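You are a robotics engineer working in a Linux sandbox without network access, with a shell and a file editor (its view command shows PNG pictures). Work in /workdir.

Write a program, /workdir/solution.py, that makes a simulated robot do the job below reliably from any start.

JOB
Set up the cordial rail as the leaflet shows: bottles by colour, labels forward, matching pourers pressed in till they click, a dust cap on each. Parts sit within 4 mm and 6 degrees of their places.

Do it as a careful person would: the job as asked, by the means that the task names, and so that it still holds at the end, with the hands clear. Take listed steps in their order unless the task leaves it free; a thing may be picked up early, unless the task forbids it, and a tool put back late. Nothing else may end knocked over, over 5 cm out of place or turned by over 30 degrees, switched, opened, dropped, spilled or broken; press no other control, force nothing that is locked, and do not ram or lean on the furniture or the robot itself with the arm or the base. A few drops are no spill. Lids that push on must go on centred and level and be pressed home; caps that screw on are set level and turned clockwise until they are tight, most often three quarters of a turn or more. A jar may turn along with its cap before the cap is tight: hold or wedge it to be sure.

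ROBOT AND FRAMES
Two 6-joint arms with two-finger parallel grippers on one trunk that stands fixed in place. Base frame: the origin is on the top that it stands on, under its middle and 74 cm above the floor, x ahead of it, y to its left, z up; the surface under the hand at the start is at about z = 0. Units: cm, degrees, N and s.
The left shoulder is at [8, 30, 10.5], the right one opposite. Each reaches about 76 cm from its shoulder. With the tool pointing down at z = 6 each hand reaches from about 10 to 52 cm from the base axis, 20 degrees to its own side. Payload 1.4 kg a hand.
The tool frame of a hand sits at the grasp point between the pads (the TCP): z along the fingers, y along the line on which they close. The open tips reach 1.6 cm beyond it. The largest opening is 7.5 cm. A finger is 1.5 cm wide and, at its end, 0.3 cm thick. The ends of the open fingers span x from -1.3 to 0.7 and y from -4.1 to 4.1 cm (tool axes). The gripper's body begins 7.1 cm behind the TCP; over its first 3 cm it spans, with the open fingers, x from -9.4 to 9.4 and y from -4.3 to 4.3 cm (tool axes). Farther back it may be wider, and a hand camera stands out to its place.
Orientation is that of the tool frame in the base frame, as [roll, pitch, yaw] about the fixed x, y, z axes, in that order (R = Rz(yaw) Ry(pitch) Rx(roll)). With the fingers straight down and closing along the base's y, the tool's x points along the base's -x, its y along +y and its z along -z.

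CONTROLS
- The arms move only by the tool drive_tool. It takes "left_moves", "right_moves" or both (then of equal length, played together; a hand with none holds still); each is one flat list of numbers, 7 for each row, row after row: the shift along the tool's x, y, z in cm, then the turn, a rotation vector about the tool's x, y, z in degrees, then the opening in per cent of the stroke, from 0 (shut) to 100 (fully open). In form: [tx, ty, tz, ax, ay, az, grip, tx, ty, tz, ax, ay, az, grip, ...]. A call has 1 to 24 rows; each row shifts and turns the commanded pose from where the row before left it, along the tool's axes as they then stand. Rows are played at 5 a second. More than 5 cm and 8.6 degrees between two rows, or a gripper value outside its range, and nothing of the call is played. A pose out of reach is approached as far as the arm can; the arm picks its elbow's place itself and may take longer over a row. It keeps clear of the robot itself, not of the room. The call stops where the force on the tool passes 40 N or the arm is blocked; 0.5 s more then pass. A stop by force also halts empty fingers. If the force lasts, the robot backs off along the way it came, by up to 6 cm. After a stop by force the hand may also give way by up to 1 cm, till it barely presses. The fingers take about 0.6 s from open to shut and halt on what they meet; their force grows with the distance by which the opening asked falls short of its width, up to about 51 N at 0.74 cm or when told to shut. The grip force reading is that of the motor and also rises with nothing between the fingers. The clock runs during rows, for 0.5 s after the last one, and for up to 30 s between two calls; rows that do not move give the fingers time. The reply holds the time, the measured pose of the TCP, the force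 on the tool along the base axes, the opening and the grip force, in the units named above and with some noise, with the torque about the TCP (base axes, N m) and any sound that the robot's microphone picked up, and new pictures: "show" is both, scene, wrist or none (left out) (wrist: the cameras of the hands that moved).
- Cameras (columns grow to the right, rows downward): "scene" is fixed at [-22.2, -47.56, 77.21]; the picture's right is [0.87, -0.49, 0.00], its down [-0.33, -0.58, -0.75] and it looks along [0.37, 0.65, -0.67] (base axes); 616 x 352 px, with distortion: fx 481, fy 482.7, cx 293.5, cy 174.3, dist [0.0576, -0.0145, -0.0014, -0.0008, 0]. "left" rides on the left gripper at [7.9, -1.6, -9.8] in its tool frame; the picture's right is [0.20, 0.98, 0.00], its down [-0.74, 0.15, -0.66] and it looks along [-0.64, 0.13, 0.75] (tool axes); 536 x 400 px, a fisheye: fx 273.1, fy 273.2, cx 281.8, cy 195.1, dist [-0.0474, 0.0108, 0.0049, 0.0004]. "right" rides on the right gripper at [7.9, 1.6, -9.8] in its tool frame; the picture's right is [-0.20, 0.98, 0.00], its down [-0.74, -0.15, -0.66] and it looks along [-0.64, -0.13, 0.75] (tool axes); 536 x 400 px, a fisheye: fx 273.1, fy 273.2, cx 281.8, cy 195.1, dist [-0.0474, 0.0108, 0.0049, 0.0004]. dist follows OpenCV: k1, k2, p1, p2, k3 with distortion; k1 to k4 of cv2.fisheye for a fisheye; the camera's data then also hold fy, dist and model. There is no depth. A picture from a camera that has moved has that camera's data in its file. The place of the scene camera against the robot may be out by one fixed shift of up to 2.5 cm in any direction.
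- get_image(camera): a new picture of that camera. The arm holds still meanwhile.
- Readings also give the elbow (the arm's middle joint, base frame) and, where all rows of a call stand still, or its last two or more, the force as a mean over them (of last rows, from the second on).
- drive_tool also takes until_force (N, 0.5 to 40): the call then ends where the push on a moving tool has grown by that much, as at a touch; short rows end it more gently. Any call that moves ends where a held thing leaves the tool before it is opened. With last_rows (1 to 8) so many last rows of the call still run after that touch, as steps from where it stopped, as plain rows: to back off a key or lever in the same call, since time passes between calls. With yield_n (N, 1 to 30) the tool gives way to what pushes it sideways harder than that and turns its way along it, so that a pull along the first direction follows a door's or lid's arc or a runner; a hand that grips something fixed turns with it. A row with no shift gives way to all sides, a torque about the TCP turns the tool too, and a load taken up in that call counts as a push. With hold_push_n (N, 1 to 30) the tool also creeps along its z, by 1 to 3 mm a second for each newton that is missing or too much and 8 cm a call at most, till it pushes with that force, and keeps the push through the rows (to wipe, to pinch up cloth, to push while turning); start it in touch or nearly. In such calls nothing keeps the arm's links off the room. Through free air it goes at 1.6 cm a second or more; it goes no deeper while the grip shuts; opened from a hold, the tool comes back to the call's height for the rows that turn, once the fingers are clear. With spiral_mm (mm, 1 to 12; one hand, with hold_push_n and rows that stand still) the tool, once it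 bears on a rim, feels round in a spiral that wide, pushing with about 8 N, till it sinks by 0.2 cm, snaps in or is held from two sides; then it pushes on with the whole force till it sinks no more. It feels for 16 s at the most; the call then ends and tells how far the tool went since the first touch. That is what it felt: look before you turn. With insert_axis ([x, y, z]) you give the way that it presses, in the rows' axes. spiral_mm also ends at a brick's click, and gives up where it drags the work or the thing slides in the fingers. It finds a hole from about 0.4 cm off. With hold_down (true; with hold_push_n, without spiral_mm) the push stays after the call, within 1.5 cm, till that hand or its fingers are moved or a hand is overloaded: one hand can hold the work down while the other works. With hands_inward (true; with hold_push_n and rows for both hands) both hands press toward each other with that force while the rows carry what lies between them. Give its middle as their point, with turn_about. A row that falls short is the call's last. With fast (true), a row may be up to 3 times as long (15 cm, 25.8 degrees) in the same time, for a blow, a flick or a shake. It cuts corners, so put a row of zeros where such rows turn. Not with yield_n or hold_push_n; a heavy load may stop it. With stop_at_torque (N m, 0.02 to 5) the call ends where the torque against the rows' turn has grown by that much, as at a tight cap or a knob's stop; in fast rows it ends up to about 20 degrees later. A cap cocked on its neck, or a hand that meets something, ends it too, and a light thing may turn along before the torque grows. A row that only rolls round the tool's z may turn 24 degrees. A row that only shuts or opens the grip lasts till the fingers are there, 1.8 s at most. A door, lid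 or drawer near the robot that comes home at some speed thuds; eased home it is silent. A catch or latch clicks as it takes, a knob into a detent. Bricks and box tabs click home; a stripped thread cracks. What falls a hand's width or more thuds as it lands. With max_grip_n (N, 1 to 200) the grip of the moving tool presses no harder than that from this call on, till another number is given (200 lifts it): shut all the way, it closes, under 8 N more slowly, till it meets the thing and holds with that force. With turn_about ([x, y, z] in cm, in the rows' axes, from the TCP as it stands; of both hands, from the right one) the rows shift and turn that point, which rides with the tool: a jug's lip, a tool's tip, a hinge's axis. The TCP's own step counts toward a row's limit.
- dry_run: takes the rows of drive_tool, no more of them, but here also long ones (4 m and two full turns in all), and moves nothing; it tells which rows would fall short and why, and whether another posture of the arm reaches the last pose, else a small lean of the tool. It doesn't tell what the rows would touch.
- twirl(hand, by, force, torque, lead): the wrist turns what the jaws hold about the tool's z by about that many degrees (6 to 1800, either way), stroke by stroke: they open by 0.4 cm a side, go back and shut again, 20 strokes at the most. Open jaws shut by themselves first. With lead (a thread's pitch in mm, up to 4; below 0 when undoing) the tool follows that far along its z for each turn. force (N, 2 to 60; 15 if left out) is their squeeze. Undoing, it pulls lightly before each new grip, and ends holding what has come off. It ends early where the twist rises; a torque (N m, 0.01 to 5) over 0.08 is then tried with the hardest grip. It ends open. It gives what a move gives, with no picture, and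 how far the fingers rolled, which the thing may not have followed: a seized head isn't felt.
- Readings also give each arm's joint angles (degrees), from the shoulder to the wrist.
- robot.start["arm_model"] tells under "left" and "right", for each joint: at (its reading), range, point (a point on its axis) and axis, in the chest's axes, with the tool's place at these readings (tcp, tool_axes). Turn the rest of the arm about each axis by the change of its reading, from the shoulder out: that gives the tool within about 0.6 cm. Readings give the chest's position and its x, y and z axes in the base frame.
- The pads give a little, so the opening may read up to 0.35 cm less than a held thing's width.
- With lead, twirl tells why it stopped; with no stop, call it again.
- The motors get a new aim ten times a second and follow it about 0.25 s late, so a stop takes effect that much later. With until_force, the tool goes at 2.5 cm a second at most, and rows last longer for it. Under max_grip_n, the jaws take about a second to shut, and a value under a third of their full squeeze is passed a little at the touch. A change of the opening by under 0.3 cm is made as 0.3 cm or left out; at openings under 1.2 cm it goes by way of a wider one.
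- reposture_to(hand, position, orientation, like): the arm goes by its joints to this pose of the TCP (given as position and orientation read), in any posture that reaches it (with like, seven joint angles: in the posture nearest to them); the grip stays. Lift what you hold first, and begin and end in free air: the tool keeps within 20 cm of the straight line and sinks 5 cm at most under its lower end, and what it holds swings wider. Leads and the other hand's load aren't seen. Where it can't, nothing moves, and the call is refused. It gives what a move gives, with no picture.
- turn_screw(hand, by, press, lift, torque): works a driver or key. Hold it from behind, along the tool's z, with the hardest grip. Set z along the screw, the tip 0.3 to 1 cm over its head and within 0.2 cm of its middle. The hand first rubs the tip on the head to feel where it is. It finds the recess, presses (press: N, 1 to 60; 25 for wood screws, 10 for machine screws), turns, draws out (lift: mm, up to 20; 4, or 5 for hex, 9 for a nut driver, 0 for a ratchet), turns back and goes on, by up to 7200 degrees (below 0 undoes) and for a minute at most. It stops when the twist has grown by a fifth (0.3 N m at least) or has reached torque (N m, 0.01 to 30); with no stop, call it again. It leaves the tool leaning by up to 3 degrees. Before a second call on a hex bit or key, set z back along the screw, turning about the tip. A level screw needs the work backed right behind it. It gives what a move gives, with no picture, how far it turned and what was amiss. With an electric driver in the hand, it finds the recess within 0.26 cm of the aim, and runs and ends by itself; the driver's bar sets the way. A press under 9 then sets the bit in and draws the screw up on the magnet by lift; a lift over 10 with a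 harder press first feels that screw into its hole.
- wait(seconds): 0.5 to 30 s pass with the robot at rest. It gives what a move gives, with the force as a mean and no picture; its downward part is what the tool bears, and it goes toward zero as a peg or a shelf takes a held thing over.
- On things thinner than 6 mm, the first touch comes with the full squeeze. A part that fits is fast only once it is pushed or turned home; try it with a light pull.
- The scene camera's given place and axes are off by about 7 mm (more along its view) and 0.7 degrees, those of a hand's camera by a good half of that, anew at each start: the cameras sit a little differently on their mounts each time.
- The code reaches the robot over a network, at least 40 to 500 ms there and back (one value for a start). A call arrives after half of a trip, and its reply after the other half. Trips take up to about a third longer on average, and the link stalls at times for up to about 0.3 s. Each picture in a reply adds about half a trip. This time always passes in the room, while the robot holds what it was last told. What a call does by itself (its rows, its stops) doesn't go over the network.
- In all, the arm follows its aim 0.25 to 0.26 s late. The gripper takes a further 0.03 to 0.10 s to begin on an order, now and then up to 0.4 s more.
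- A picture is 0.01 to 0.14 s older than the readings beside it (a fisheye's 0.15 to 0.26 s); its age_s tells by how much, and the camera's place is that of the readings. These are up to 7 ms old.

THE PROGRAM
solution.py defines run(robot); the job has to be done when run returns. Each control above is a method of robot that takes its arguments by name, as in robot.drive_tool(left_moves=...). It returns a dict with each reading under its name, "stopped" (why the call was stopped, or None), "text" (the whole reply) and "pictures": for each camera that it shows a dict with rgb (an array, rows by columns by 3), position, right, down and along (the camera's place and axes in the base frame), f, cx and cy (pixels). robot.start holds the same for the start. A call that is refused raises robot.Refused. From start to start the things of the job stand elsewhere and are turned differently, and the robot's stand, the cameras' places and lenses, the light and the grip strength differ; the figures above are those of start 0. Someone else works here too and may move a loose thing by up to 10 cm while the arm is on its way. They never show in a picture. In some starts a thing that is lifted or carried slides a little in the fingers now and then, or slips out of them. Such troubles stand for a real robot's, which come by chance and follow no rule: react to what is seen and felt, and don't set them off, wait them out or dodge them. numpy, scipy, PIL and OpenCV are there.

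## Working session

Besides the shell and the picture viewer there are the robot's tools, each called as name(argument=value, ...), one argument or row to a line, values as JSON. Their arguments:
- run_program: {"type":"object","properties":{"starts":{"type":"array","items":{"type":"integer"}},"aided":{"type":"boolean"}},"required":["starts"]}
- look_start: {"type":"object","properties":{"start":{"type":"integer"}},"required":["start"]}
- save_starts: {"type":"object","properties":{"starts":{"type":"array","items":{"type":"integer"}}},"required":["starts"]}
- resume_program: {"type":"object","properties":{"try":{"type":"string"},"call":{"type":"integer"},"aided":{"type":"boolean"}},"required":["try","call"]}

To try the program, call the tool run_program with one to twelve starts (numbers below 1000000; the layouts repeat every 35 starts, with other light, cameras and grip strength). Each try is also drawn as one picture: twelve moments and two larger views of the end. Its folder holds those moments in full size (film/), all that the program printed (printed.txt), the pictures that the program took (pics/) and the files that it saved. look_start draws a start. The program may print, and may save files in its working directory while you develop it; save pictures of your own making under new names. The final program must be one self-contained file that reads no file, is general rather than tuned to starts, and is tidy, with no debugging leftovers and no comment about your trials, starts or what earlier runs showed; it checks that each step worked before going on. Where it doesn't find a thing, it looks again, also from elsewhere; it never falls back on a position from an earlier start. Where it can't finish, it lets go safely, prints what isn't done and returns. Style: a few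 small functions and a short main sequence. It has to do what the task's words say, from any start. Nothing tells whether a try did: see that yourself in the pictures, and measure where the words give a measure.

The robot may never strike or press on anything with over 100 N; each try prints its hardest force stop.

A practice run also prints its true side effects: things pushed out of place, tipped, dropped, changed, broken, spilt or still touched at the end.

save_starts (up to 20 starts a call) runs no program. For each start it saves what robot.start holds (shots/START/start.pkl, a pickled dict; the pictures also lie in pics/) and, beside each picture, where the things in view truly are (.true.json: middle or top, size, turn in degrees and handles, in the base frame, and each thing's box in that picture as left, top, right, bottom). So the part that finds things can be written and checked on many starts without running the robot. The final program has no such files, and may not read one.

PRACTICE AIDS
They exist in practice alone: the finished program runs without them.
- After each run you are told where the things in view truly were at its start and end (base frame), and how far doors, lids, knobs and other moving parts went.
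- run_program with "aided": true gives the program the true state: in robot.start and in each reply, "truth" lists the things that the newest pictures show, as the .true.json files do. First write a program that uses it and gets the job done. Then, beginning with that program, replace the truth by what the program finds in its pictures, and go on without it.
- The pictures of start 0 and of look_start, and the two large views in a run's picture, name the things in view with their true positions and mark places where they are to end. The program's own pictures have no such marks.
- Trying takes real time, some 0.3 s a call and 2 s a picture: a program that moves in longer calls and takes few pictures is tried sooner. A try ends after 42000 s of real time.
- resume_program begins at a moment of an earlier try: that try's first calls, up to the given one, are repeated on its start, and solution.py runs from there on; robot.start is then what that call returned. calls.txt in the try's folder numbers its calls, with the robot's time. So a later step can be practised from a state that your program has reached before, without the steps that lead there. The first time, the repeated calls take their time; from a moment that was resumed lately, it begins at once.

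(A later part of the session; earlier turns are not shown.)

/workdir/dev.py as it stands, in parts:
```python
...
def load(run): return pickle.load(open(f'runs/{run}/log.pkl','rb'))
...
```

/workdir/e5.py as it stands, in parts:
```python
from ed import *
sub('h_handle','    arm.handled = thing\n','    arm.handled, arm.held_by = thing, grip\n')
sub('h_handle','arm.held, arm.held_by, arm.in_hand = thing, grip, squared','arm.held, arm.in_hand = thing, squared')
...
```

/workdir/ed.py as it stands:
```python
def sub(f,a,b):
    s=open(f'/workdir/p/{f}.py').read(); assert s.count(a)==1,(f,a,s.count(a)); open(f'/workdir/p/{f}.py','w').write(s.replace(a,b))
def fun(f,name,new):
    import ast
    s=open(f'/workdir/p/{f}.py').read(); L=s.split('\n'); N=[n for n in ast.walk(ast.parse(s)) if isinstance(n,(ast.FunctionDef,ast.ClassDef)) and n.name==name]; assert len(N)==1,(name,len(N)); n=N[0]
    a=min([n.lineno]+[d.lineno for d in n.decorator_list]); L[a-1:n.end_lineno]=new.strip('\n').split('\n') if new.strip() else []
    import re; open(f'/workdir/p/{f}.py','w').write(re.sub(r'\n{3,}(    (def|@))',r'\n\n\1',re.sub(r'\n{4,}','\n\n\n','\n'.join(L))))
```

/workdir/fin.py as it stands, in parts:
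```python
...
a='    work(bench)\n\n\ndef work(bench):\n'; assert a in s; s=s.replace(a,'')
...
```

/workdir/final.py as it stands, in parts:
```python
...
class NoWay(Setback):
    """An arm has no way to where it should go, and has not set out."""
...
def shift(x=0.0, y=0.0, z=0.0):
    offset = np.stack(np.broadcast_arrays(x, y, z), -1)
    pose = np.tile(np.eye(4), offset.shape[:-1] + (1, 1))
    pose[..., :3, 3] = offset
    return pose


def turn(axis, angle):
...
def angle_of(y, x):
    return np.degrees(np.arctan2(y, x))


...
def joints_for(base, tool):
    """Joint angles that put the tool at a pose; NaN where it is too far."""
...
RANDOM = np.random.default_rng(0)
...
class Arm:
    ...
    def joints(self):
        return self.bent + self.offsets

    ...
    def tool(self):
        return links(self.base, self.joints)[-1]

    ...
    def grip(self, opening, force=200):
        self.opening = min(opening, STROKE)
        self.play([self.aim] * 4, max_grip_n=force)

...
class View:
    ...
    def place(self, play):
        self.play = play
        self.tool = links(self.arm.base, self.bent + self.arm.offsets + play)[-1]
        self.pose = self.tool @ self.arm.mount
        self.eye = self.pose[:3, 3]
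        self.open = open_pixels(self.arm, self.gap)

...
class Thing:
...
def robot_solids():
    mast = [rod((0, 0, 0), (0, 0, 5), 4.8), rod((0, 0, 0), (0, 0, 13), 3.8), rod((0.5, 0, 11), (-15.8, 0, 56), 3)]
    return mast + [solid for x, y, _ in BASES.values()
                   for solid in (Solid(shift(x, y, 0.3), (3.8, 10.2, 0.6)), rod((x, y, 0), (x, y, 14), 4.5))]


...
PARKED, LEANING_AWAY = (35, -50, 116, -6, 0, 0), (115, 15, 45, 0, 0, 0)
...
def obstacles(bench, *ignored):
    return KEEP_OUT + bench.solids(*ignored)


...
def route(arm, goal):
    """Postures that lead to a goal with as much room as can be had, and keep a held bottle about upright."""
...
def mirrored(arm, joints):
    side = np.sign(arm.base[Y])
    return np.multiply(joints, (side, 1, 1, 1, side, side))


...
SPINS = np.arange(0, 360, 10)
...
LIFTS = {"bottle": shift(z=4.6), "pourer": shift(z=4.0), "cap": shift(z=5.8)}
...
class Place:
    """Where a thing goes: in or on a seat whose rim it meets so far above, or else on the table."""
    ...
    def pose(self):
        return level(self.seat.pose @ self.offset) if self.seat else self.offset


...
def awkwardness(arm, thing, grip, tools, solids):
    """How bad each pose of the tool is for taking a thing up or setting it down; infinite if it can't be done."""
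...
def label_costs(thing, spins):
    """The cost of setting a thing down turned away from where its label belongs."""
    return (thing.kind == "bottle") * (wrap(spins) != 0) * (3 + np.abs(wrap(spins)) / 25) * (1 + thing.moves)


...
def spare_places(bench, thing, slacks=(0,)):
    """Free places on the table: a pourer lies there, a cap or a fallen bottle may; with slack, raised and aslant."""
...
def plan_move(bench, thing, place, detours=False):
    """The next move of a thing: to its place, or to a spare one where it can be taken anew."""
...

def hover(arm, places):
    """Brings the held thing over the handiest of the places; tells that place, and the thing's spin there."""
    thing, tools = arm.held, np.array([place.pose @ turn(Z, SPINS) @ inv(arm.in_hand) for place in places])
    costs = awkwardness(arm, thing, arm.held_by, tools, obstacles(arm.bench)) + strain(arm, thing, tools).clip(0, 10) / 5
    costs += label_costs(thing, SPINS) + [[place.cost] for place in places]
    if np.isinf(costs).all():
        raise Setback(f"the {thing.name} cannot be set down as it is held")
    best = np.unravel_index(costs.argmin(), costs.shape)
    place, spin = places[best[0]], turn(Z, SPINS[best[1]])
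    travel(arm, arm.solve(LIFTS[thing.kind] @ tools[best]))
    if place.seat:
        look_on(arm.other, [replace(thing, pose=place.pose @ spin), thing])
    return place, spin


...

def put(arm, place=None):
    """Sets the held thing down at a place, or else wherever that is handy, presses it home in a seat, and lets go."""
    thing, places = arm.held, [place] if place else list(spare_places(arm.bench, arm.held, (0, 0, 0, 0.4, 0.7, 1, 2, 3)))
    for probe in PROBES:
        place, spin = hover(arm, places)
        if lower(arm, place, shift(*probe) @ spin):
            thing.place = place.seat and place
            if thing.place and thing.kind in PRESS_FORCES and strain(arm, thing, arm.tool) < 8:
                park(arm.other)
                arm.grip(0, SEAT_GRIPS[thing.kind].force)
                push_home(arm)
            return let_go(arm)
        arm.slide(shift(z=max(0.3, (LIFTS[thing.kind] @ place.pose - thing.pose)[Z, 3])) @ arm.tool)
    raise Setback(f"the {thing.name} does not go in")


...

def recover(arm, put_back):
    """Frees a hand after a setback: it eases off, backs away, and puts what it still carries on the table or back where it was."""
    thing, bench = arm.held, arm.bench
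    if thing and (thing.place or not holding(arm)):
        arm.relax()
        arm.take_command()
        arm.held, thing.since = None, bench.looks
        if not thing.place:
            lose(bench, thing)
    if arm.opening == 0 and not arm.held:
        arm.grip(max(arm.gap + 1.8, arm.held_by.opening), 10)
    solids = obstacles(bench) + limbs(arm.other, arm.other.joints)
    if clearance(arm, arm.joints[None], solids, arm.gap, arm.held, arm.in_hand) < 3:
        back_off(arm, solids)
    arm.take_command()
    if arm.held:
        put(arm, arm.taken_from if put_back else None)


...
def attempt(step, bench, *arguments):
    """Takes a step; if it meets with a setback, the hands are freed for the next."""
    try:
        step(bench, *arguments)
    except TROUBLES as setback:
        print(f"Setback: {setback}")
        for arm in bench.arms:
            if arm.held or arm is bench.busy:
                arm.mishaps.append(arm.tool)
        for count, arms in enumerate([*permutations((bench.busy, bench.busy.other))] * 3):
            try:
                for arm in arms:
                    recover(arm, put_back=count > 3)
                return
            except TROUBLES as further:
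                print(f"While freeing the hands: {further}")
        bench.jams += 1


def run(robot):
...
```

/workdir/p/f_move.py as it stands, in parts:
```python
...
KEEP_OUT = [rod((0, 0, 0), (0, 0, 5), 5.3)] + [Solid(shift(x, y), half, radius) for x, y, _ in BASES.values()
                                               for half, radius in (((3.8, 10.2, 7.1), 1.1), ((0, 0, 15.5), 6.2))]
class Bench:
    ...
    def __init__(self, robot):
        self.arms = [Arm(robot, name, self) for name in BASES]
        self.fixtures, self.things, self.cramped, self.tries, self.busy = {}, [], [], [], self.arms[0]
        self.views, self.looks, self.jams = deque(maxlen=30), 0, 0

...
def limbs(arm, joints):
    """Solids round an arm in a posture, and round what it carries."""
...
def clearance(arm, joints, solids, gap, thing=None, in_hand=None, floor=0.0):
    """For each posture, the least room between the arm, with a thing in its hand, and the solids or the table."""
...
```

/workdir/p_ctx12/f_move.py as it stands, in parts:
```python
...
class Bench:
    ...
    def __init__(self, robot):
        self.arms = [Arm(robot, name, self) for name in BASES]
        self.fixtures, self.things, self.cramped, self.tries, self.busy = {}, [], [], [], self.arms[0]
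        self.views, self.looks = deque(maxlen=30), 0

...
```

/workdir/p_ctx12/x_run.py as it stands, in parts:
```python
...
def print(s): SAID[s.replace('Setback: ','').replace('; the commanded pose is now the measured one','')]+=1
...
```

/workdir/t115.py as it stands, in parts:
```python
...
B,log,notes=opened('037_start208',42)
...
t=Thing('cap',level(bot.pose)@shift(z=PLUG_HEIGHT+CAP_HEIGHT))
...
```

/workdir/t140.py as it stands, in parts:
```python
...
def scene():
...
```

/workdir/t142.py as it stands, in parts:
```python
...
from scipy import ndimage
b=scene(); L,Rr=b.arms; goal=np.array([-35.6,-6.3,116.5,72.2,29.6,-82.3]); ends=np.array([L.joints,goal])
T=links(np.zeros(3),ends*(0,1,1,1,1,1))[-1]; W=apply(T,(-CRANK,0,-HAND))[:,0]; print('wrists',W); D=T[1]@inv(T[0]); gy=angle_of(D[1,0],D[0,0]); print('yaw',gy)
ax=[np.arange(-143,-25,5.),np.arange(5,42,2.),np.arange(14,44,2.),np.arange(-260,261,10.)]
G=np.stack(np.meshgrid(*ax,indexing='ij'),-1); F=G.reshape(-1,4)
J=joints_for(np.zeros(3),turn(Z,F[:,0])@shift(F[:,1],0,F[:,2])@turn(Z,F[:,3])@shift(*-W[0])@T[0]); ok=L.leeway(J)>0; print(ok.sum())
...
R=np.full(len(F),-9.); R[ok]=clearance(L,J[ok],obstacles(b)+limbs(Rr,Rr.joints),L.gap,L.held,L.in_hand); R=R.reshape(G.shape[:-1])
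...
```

```bash
cd /workdir && sed -i 's/goal=np.array(\[-35.6,-6.3,116.5,72.2,29.6,-82.3\])/goal=np.array([-49.7,-9.6,119.3,68.7,-29.6,96.2])/; s/^    if O\[\.\.\.,k\].any().*/    pass/' t142.py && cat >> t142.py <<'E'
JJ=J.reshape(*G.shape[:-1],6); fam=np.abs(ax[3])<70
for i,sw in enumerate(ax[0][:15]):
    r=R[i][...,fam]; k=np.unravel_index(r.argmax(),r.shape); q=JJ[i][:,:,fam][k]
    print(sw,r.max().round(1),(r>1).sum(),G[i][:,:,fam][k],q,[clearance(L,q[None],g,L.gap,L.held,L.in_hand)[0].round(1) for g in(robot_solids()[:3],KEEP_OUT,limbs(Rr,Rr.joints))], '| other family',R[i][...,~fam].max().round(1))
E
OMP_NUM_THREADS=1 timeout 200 python3 t142.py final
```

```text
wrists [[39.9  0.  15.4]
 [22.9  0.  16. ]]
yaw 5.596469211355578
28296
2.612133501234699 3.782705992444709
5.596469211355578 connected at -1
2.612133501234699 -9.0
-143.0 7.2 191 [-143.   39.   20.  -10.] [-143.    23.8   72.8   73.2  -28.   113.9] [np.float64(7.2), np.float64(7.8), np.float64(7.8)] | other family 8.8
-138.0 5.4 142 [-138.   11.   22.  -10.] [-138.   -37.6  122.    85.4  -28.   113.9] [np.float64(5.4), np.float64(5.6), np.float64(9.8)] | other family 7.6
-133.0 5.6 118 [-133.   11.   22.  -10.] [-133.   -37.6  122.    85.4  -28.   113.9] [np.float64(5.6), np.float64(5.6), np.float64(9.8)] | other family 7.0
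-128.0 5.6 73 [-128.   11.   22.  -10.] [-128.   -37.6  122.    85.4  -28.   113.9] [np.float64(6.2), np.float64(5.6), np.float64(9.8)] | other family 7.0
-123.0 5.6 74 [-123.   11.   22.  -10.] [-123.   -37.6  122.    85.4  -28.   113.9] [np.float64(7.0), np.float64(5.6), np.float64(9.8)] | other family 6.9
-118.0 6.2 58 [-118.   13.   22.  -10.] [-118.   -33.3  120.4   82.7  -28.   113.9] [np.float64(6.2), np.float64(6.4), np.float64(9.8)] | other family 6.5
-113.0 6.0 59 [-113.   13.   22.  -10.] [-113.   -33.3  120.4   82.7  -28.   113.9] [np.float64(6.0), np.float64(6.4), np.float64(9.8)] | other family 6.4
-108.0 6.2 57 [-108.   13.   22.  -10.] [-108.   -33.3  120.4   82.7  -28.   113.9] [np.float64(6.2), np.float64(6.4), np.float64(9.8)] | other family 6.7
-103.0 6.4 69 [-103.   13.   22.  -10.] [-103.   -33.3  120.4   82.7  -28.   113.9] [np.float64(6.8), np.float64(6.4), np.float64(9.8)] | other family 7.0
-98.0 6.5 117 [-98.  15.  24. -10.] [-98.  -27.7 113.2  84.3 -28.  113.9] [np.float64(6.5), np.float64(7.6), np.float64(10.0)] | other family 7.0
-93.0 7.6 239 [-93.  15.  24. -10.] [-93.  -27.7 113.2  84.3 -28.  113.9] [np.float64(7.8), np.float64(7.6), np.float64(10.0)] | other family 6.0
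-88.0 8.5 284 [-88.  19.  26. -10.] [-88.  -18.  102.9  85.  -28.  113.9] [np.float64(8.5), np.float64(8.9), np.float64(10.0)] | other family 6.0
-83.0 9.3 286 [-83.  21.  24.   0.] [-83.  -13.5 104.2  84.6 -29.3 102.6] [np.float64(9.4), np.float64(9.3), np.float64(10.0)] | other family 6.0
-78.0 9.7 283 [-78.  25.  22.  10.] [-78.   -4.2 100.9  84.1 -29.6  91.1] [np.float64(9.8), np.float64(9.7), np.float64(9.8)] | other family 5.7
-73.0 9.8 305 [-73.  27.  26. -10.] [-73.   -1.2  89.1  81.9 -28.  113.9] [np.float64(10.0), np.float64(9.8), np.float64(10.0)] | other family 5.6
```

```bash
cd /workdir && python3 - <<'E'
from ed import *
sub('h_handle','''def hover(arm, places):
    """Brings the held thing over the handiest of the places; tells that place, and the thing's spin there."""''','''def hover(arm, places, roll_cost):
    """Brings the held thing over the handiest of the places; tells that place, and the thing's spin there."""''')
sub('h_handle','''    if np.isinf(costs).all():
''','''    costs += roll_cost * np.nan_to_num(np.abs(joints_for(arm.base, tools) - arm.joints)[..., 5])
    if np.isinf(costs).all():
''')
sub('h_handle','def put(arm, place=None):','def put(arm, place=None, roll_cost=0.0):')
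sub('h_handle','= hover(arm, places)','= hover(arm, places, roll_cost)')
sub('h_handle','''def recover(arm, put_back):
    """Frees a hand after a setback: it eases off, backs away, and puts what it still carries on the table or back where it was."""''','''def recover(arm, failures):
    """Frees a hand after a setback: it eases off, backs away, and puts what it still carries on the table.

    The more often that has failed, the less it rolls its wrist for it; in the end the thing goes back where it was taken.
    """''')
sub('h_handle','put(arm, arm.taken_from if put_back else None)','put(arm, arm.taken_from if failures > 2 else None, failures / 20)')
sub('i_main','for count, arms in enumerate','for failures, arms in enumerate')
sub('i_main','recover(arm, put_back=count > 3)','recover(arm, failures)')
sub('i_main','''{further}")
''','''{further}")
                if bench.busy.held:
                    bench.busy.mishaps.append(bench.busy.tool)
''')
E
python3 fin.py; cp final_052.py solution.py; sed -n '/^def attempt/,$p' final.py
cat > t143.py <<'E'
import sys; from t140 import *
b=scene(); L,Rr=b.arms; S.RANDOM.uniform(size=int(sys.argv[2])); th=L.held; L.mishaps+=[L.tool]*int(sys.argv[3]); L.held=None; L.motors=mirrored(L,PARKED).astype(float)
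b.things+=[Thing('pourer',shift(16,-37.4,15),3),Thing('cap',shift(16,-37.4,18.2))]
home=shift(-13.2,-8)@turn(Z,-153+270); place=Place(shift(0,4.2,.5)@turn(Z,180),b.fixtures['rail'],3.,1)
s=S.swivels; N=[]
def sw(*a): N.append(1); return s(*a)
S.swivels=sw
for k in range(6):
    th.pose=home; b.tries.append(place); t=time.time(); m=plan_move(b,th,place,True); a=m.arm; tool=home@m.hold; th.moves+=1
    a.motors=joints_for(a.base,LIFTS['bottle']@tool); a.held,a.held_by,a.in_hand,a.gap=th,m.grip,inv(m.hold),m.grip.width; th.pose=a.tool@a.in_hand
    o=a.other; o.motors=mirrored(o,LEANING_AWAY if clearance(a,a.joints[None],limbs(o,mirrored(o,PARKED)),a.gap,floor=-9)<1 else PARKED).astype(float)
    places=[m.place] if m.place else list(spare_places(b,th)); tools=np.array([p.pose@turn(Z,SPINS)@inv(a.in_hand) for p in places])
    c=awkwardness(a,th,m.grip,tools,obstacles(b))+[[p.cost] for p in places]+label_costs(th,SPINS); g=joints_for(a.base,LIFTS['bottle']@tools[np.unravel_index(c.argmin(),c.shape)]); N.clear()
    try: r=len(route(a,g))
    except NoWay: r='FAIL'
    print(a.name,round(m.cost,1),'h',m.grip.height,a.joints,'->',g,bool(m.place and m.place.seat),r,'swivel rounds',len(N),round(time.time()-t),'s',flush=True)
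    a.mishaps+=[a.tool]*4; a.held=None; a.motors=mirrored(a,PARKED).astype(float)
E
export OMP_NUM_THREADS=1; timeout 110 python3 t143.py final 1 0 > tmp/a.txt 2>&1 & timeout 110 python3 t143.py final 2 4; wait; echo; cat /workdir/tmp/a.txt
```

```text
1943 lines; longest 140
def attempt(step, bench, *arguments):
    """Takes a step; if it meets with a setback, the hands are freed for the next."""
    try:
        step(bench, *arguments)
    except TROUBLES as setback:
        print(f"Setback: {setback}")
        for arm in bench.arms:
            if arm.held or arm is bench.busy:
                arm.mishaps.append(arm.tool)
        for failures, arms in enumerate([*permutations((bench.busy, bench.busy.other))] * 3):
            try:
                for arm in arms:
                    recover(arm, failures)
                return
            except TROUBLES as further:
                print(f"While freeing the hands: {further}")
                if bench.busy.held:
                    bench.busy.mishaps.append(bench.busy.tool)
        bench.jams += 1


def run(robot):
    bench = Bench(robot)
    for aside in (0, -12, -24):
        if not bench.fixtures:
            attempt(take_stock, bench, aside)
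    for _ in range(MOST_STEPS):
        if bench.jams >= MOST_JAMS or not (task := bench.fixtures and next_places(bench)):
            break
        kind, places = task
        attempt(advance, bench, kind, places)
        review(bench, places)
        if not next_places(bench):
            review(bench, places_for(bench, "bottle"))
    attempt(clear_hands, bench)
    print("Not done: " + ", ".join(undone(bench)) if undone(bench) else "The rail is set up.")
right 9.8 h 9.1 [134.  -13.7 116.1  49.8   8.3  14.8] -> [ 66.6   5.2  96.1  70.6 -29.  -73.5] False 6 swivel rounds 0 9 s
left 16.7 h 8.4 [-129.3    2.3  118.5   10.4  -38.6  -27.6] -> [-73.1 -28.3 136.8  44.5 -55.8 -58.3] False 5 swivel rounds 0 15 s
left 21.2 h 8.4 [-131.    31.1   70.7   77.   -49.7  -86.9] -> [-60.7 -28.7 135.9  25.4 -18.3 -16.1] False 5 swivel rounds 0 16 s
right 25.6 h 9.1 [129.9 -14.2 116.6  48.9  -3.5  -6.2] -> [ 68.2   8.4  92.3  78.3 -30.  -88. ] False 4 swivel rounds 0 17 s
right 28.9 h 15.3 [113.5 -32.2 127.8  34.1 -36.4 -25.4] -> [ 63.3   8.1  90.4  60.5 -57.6 -65.6] False 4 swivel rounds 0 17 s
right 35.3 h 9.1 [135.9 -12.4 114.8  51.9  13.8  25.5] -> [ 69.   17.   82.2  66.5 -26.7 -60.5] False 3 swivel rounds 0 16 s

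right 10.7 h 9.1 [134.  -13.7 116.1  49.8   8.3  14.8] -> [ 61.5  19.7  78.2  76.6 -29.5 -79. ] False 3 swivel rounds 0 10 s
left 17.0 h 8.4 [-129.3    2.3  118.5   10.4  -38.6  -27.6] -> [-55.5  -1.5 115.7  53.4 -59.2 -75.7] False 5 swivel rounds 0 17 s
left 18.1 h 9.1 [-133.1   24.8   81.6   69.1  -29.3  101.4] -> [-66.  -11.7 121.1  71.9 -30.   87.3] False FAIL swivel rounds 6 30 s
right 24.6 h 15.3 [113.5 -32.2 127.8  34.1 -36.4 -25.4] -> [ 53.3  -5.1 104.7  53.  -55.7 -57.9] False 3 swivel rounds 0 8 s
left 27.1 h 8.4 [-130.7   22.9   83.1   61.   -48.2  -71.3] -> [-82.4 -20.7 127.   54.1 -46.9 -63.9] False 5 swivel rounds 0 26 s
right 31.6 h 9.1 [129.9 -14.2 116.6  48.9  -3.5  -6.2] -> [ 69.2   6.4  94.6  76.3 -29.9 -84.5] False 5 swivel rounds 0 17 s
```

```bash
cd /workdir && cp p_ctx12/f_move.py p/f_move.py && python3 - <<'E'
from ed import *
sub('f_move','self.views, self.looks = deque(maxlen=30), 0','self.views, self.looks, self.jams = deque(maxlen=30), 0, 0')
E
python3 fin.py; diff final_052.py final.py
cat >> solution.py <<'E'


import time
class Enough(BaseException): pass
T0=time.time(); LEFT={'bottle':4,'pourer':4,'cap':4}
_hover,_attempt,_run=hover,attempt,run
def hover(arm,places,roll_cost):
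    k=arm.held.kind
    if arm.bench.fixtures['rail'].pose[0,3]>20 and LEFT[k]:
        LEFT[k]-=1; raise NoWay('injected '+k)
    r=_hover(arm,places,roll_cost)
    if places[0] is arm.taken_from: print('back:',arm.held.name,places[0].pose[:3,3].round(1),'spin',round(angle_of(r[1][1,0],r[1][0,0])),round(time.time()-T0))
    return r
def attempt(step,bench,*a):
    d=[t.kind for t in bench.things if t.done]
    if time.time()-T0>1200 or (d.count('bottle')==4 and 'cap' in d): print('enough',d,round(time.time()-T0)); _attempt(clear_hands,bench); raise Enough
    _attempt(step,bench,*a)
def run(robot):
    with suppress(Enough): _run(robot)
E
```

```text
1932 lines; longest 140
245c245
<         self.handled = self.held = self.held_by = self.in_hand = self.tip_pixels = self.table_colour = None
---
>         self.handled = self.held = self.held_by = self.in_hand = self.taken_from = self.tip_pixels = self.table_colour = None
1005c1005
<         self.views, self.looks = deque(maxlen=30), 0
---
>         self.views, self.looks, self.jams = deque(maxlen=30), 0, 0
1514a1515
>     arm.taken_from = thing.place or Place(thing.pose)
1571c1572
< def hover(arm, places):
---
> def hover(arm, places, roll_cost):
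1575a1577
>     costs += roll_cost * np.nan_to_num(np.abs(joints_for(arm.base, tools) - arm.joints)[..., 5])
1618c1620
< def put(arm, place=None):
---
> def put(arm, place=None, roll_cost=0.0):
1622c1624
<         place, spin = hover(arm, places)
---
>         place, spin = hover(arm, places, roll_cost)
1644,1645c1646,1650
< def recover(arm):
<     """Frees a hand after a setback: it eases off, backs away, and puts what it still carries on the table."""
---
> def recover(arm, failures):
>     """Frees a hand after a setback: it eases off, backs away, and puts what it still carries on the table.
> 
>     The more often that has failed, the less it rolls its wrist for it; in the end the thing goes back where it was taken.
>     """
1660c1665
<         put(arm)
---
>         put(arm, arm.taken_from if failures > 2 else None, failures / 20)
1680c1685
< MOST_TRIES, MOST_STEPS = 15, 90
---
> MOST_TRIES, MOST_JAMS, MOST_STEPS = 15, 5, 90
1900c1905
<         for arms in [*permutations((bench.busy, bench.busy.other))] * 3:
---
>         for failures, arms in enumerate([*permutations((bench.busy, bench.busy.other))] * 3):
1903c1908
<                     recover(arm)
---
>                     recover(arm, failures)
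1906a1912,1914
>                 if bench.busy.held:
>                     bench.busy.mishaps.append(bench.busy.tool)
>         bench.jams += 1
1915c1923
<         if not (task := bench.fixtures and next_places(bench)):
---
>         if bench.jams >= MOST_JAMS or not (task := bench.fixtures and next_places(bench)):
```

run_program(
  starts=[1048,1042],
  aided=true,
)

```text
start 1048: the program ran to its end; ended at 1363 s after 673 calls; force stops 0; side effects: none; picture: runs/056_start1048/film.png
truly, at the start (base frame, cm): cherry cordial bottle middle [17.7, 5.2, 8.3], turned 23.0 degrees; black dust cap middle [5.6, -49.3, 3.4], turned -79.0 degrees; lemon cordial bottle middle [-13.2, -8.0, 8.3], turned -153.0 degrees; black dust cap middle [0.7, -68.6, 2.6], turned -34.0 degrees; mint cordial bottle middle [-3.8, 9.8, 8.3], turned -60.0 degrees; black dust cap middle [-0.3, -49.4, 3.4], turned -73.0 degrees; violet cordial bottle middle [20.9, -4.7, 8.3], turned -156.0 degrees; black dust cap middle [4.0, -55.7, 3.4], turned -2.0 degrees; red pourer middle [11.5, -48.2, 4.8], turned -79.0 degrees; yellow pourer middle [24.4, -49.1, 1.5], turned -180.0 degrees; purple pourer middle [18.3, -67.5, 1.5], turned -61.0 degrees; leaflet middle [42.5, -16.1, 13.3], turned -91.0 degrees; pourer holder middle [9.6, -51.6, 1.5], turned -79.0 degrees
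truly, at the end (base frame, cm): cherry cordial bottle middle [17.7, 5.2, 8.3], turned 23.0 degrees; black dust cap middle [5.6, -49.3, 3.4], turned -79.0 degrees; lemon cordial bottle middle [-13.2, -8.0, 8.3], turned -153.0 degrees; black dust cap middle [16.0, -37.7, 21.9], turned 60.0 degrees; mint cordial bottle middle [-3.8, 9.8, 8.3], turned -60.0 degrees; black dust cap middle [-0.3, -49.4, 3.4], turned -73.0 degrees; violet cordial bottle middle [16.0, -37.7, 8.8], turned -90.0 degrees; black dust cap middle [4.0, -55.7, 3.4], turned -2.0 degrees; red pourer middle [11.5, -48.2, 4.8], turned -79.0 degrees; yellow pourer middle [24.4, -49.1, 1.5], turned -180.0 degrees; green pourer middle [12.6, -54.1, 4.8], turned -79.0 degrees; purple pourer middle [16.0, -37.7, 18.8], turned 135.0 degrees
back: purple bottle [ 16.1 -37.5   0.7] spin -40 429
back: purple bottle [ 16.2 -37.5   0.7] spin -20 589
back: purple bottle [ 16.1 -37.6   0.8] spin 0 714
enough ['bottle', 'pourer'] 1286

start 1042: the program ran to its end; ended at 1335 s after 591 calls; force stops 0; side effects: none; picture: runs/056_start1042/film.png
truly, at the start (base frame, cm): cherry cordial bottle middle [57.3, 30.9, 8.3], turned -174.0 degrees; black dust cap middle [28.1, -35.6, 3.4], turned -81.0 degrees; lemon cordial bottle middle [18.1, 14.3, 8.3], turned -68.0 degrees; black dust cap middle [29.1, -41.5, 3.4], turned -81.0 degrees; mint cordial bottle middle [29.0, 19.7, 8.3], turned 134.0 degrees; black dust cap middle [26.7, -25.3, 2.6], turned 0.0 degrees; violet cordial bottle middle [42.8, 29.9, 8.3], turned 31.0 degrees; black dust cap middle [24.2, -42.4, 3.4], turned -81.0 degrees; red pourer middle [33.8, -26.4, 1.5], turned -9.0 degrees; yellow pourer middle [43.5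, -21.0, 1.5], turned 50.0 degrees; green pourer middle [35.1, -40.6, 4.8], turned -81.0 degrees; purple pourer middle [40.5, -39.6, 4.8], turned -81.0 degrees; pourer holder middle [32.1, -38.0, 1.5], turned -81.0 degrees; leaflet middle [61.2, 1.5, 13.3], turned -82.0 degrees
truly, at the end (base frame, cm): cherry cordial bottle middle [35.8, 7.8, 8.8], turned -89.0 degrees; black dust cap middle [28.1, -35.6, 3.4], turned -81.0 degrees; lemon cordial bottle middle [36.2, -0.9, 8.8], turned -90.0 degrees; black dust cap middle [29.1, -41.5, 3.4], turned -81.0 degrees; mint cordial bottle middle [35.9, -9.2, 8.8], turned -90.0 degrees; black dust cap middle [26.7, -25.3, 2.6], turned 0.0 degrees; violet cordial bottle middle [35.9, -17.5, 8.8], turned -90.0 degrees; black dust cap middle [24.2, -42.4, 3.4], turned -81.0 degrees; red pourer middle [33.8, -26.4, 1.5], turned -9.0 degrees; yellow pourer middle [43.5, -21.0, 1.5], turned 50.0 degrees; green pourer middle [35.1, -40.6, 4.8], turned -81.0 degrees; purple pourer middle [40.5, -39.6, 4.8], turned -81.0 degrees
Setback: injected bottle
While freeing the hands: injected bottle
While freeing the hands: injected bottle
While freeing the hands: injected bottle
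back: yellow bottle [17.7 14.7  0.2] spin 0 299
Setback: the left arm fell short
While freeing the hands: the left arm fell short
enough ['bottle', 'bottle', 'bottle'] 1219
```

```bash
cd /workdir && python3 fin.py && md5sum solution.py final.py && tail -16 solution.py && python3 - <<'E'
import glob,os,time,collections
G=collections.defaultdict(list)
for d in sorted(glob.glob('runs/0[3-5]*_start*')):
    f=glob.glob(d+'/*')+glob.glob(d+'/film/*')+glob.glob(d+'/pics/*'); t=[os.path.getmtime(x) for x in f]
    if t: G[d[5:8]].append((min(t),max(t),sum(1 for _ in open(d+'/calls.txt')) if os.path.exists(d+'/calls.txt') else 0))
h=lambda t:time.strftime('%H:%M',time.gmtime(t))
for k,v in G.items():
    if len(v)>5: print(k,len(v),' '.join(f'{h(a)}-{h(b)}/{n}' for a,b,n in v))
E
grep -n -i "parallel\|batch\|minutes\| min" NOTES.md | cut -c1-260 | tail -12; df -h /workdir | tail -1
```

```text
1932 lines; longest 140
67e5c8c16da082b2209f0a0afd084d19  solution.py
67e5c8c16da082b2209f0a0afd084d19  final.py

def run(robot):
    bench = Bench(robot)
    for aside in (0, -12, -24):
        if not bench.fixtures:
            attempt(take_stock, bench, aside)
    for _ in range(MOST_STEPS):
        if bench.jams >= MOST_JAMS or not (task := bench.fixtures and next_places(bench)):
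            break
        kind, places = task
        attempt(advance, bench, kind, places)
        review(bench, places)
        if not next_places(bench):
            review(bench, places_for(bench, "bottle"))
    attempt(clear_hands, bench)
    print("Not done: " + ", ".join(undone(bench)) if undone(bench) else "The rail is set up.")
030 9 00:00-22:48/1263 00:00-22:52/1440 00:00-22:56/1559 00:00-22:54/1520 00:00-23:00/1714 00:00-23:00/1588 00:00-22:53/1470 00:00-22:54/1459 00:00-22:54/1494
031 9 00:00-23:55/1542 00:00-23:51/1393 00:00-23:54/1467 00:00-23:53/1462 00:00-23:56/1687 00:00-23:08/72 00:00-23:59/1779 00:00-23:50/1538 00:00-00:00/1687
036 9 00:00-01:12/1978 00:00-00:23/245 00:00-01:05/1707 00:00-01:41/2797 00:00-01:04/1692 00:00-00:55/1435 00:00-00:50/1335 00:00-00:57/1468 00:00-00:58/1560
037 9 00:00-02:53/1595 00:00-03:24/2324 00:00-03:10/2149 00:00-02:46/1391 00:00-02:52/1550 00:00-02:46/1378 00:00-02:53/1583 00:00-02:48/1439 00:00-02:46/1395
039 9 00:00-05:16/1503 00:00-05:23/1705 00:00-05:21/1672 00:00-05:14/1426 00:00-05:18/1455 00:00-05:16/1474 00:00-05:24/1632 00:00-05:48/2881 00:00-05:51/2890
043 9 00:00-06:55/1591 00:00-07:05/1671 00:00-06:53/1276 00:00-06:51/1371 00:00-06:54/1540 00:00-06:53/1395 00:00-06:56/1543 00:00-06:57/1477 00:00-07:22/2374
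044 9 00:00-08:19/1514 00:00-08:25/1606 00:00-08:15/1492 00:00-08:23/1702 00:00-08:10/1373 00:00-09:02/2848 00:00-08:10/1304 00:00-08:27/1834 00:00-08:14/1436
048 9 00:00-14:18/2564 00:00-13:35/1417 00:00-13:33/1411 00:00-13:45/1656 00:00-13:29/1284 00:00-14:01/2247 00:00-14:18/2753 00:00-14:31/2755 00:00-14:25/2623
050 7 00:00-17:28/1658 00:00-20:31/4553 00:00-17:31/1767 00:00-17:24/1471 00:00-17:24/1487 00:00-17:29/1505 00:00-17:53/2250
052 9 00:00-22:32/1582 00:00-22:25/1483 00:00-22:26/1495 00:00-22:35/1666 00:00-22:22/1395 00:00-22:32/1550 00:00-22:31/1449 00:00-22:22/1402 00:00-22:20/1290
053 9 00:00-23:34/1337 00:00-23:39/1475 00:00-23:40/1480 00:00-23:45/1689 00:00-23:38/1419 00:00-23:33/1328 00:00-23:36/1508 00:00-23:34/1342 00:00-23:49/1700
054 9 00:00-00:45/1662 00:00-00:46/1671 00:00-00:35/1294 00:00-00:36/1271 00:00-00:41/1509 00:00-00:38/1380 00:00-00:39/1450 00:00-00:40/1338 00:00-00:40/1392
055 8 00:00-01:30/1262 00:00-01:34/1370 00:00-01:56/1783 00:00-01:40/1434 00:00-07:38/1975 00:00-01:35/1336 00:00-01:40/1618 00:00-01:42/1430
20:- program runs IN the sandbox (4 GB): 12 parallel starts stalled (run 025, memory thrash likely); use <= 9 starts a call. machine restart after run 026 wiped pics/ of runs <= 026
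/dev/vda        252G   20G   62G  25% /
```

```bash
cd /workdir && free -m; ps aux --sort=-rss | head -4 | cut -c1-160; timeout 40 python3 - <<'E'
import pickle,glob
for f in sorted(glob.glob('runs/050_*/log.pkl'))[2:6]:
    N=[n[4] for n in pickle.load(open(f,'rb'))[1] if n[1]=='state']; print(f,'first',N[0][2:],'last',N[-1][2:],'max MB',max(n[-1] for n in N))
E
```

```text
               total        used        free      shared  buff/cache   available
Mem:            3984         364        3532          13         355        3620
Swap:              0           0           0
USER       PID %CPU %MEM    VSZ   RSS TTY      STAT START   TIME COMMAND
root         1  0.6  0.3  66500 14312 ?        S<Ll Jan03  13:21 /process_api --firecracker-init --addr 0.0.0.0:2024 --max-ws-buffer-size 32768 --block-local-co
agent    18250  0.0  0.1   7112  4232 ?        R    08:31   0:00 ps aux --sort=-rss
runs/050_start490/log.pkl first (289, 56, 298) last (3281, 411, 312) max MB 312
runs/050_start491/log.pkl first (301, 63, 302) last (2877, 385, 234) max MB 302
runs/050_start520/log.pkl first (306, 62, 295) last (2880, 347, 233) max MB 296
runs/050_start521/log.pkl first (285, 53, 291) last (3184, 336, 232) max MB 291
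```

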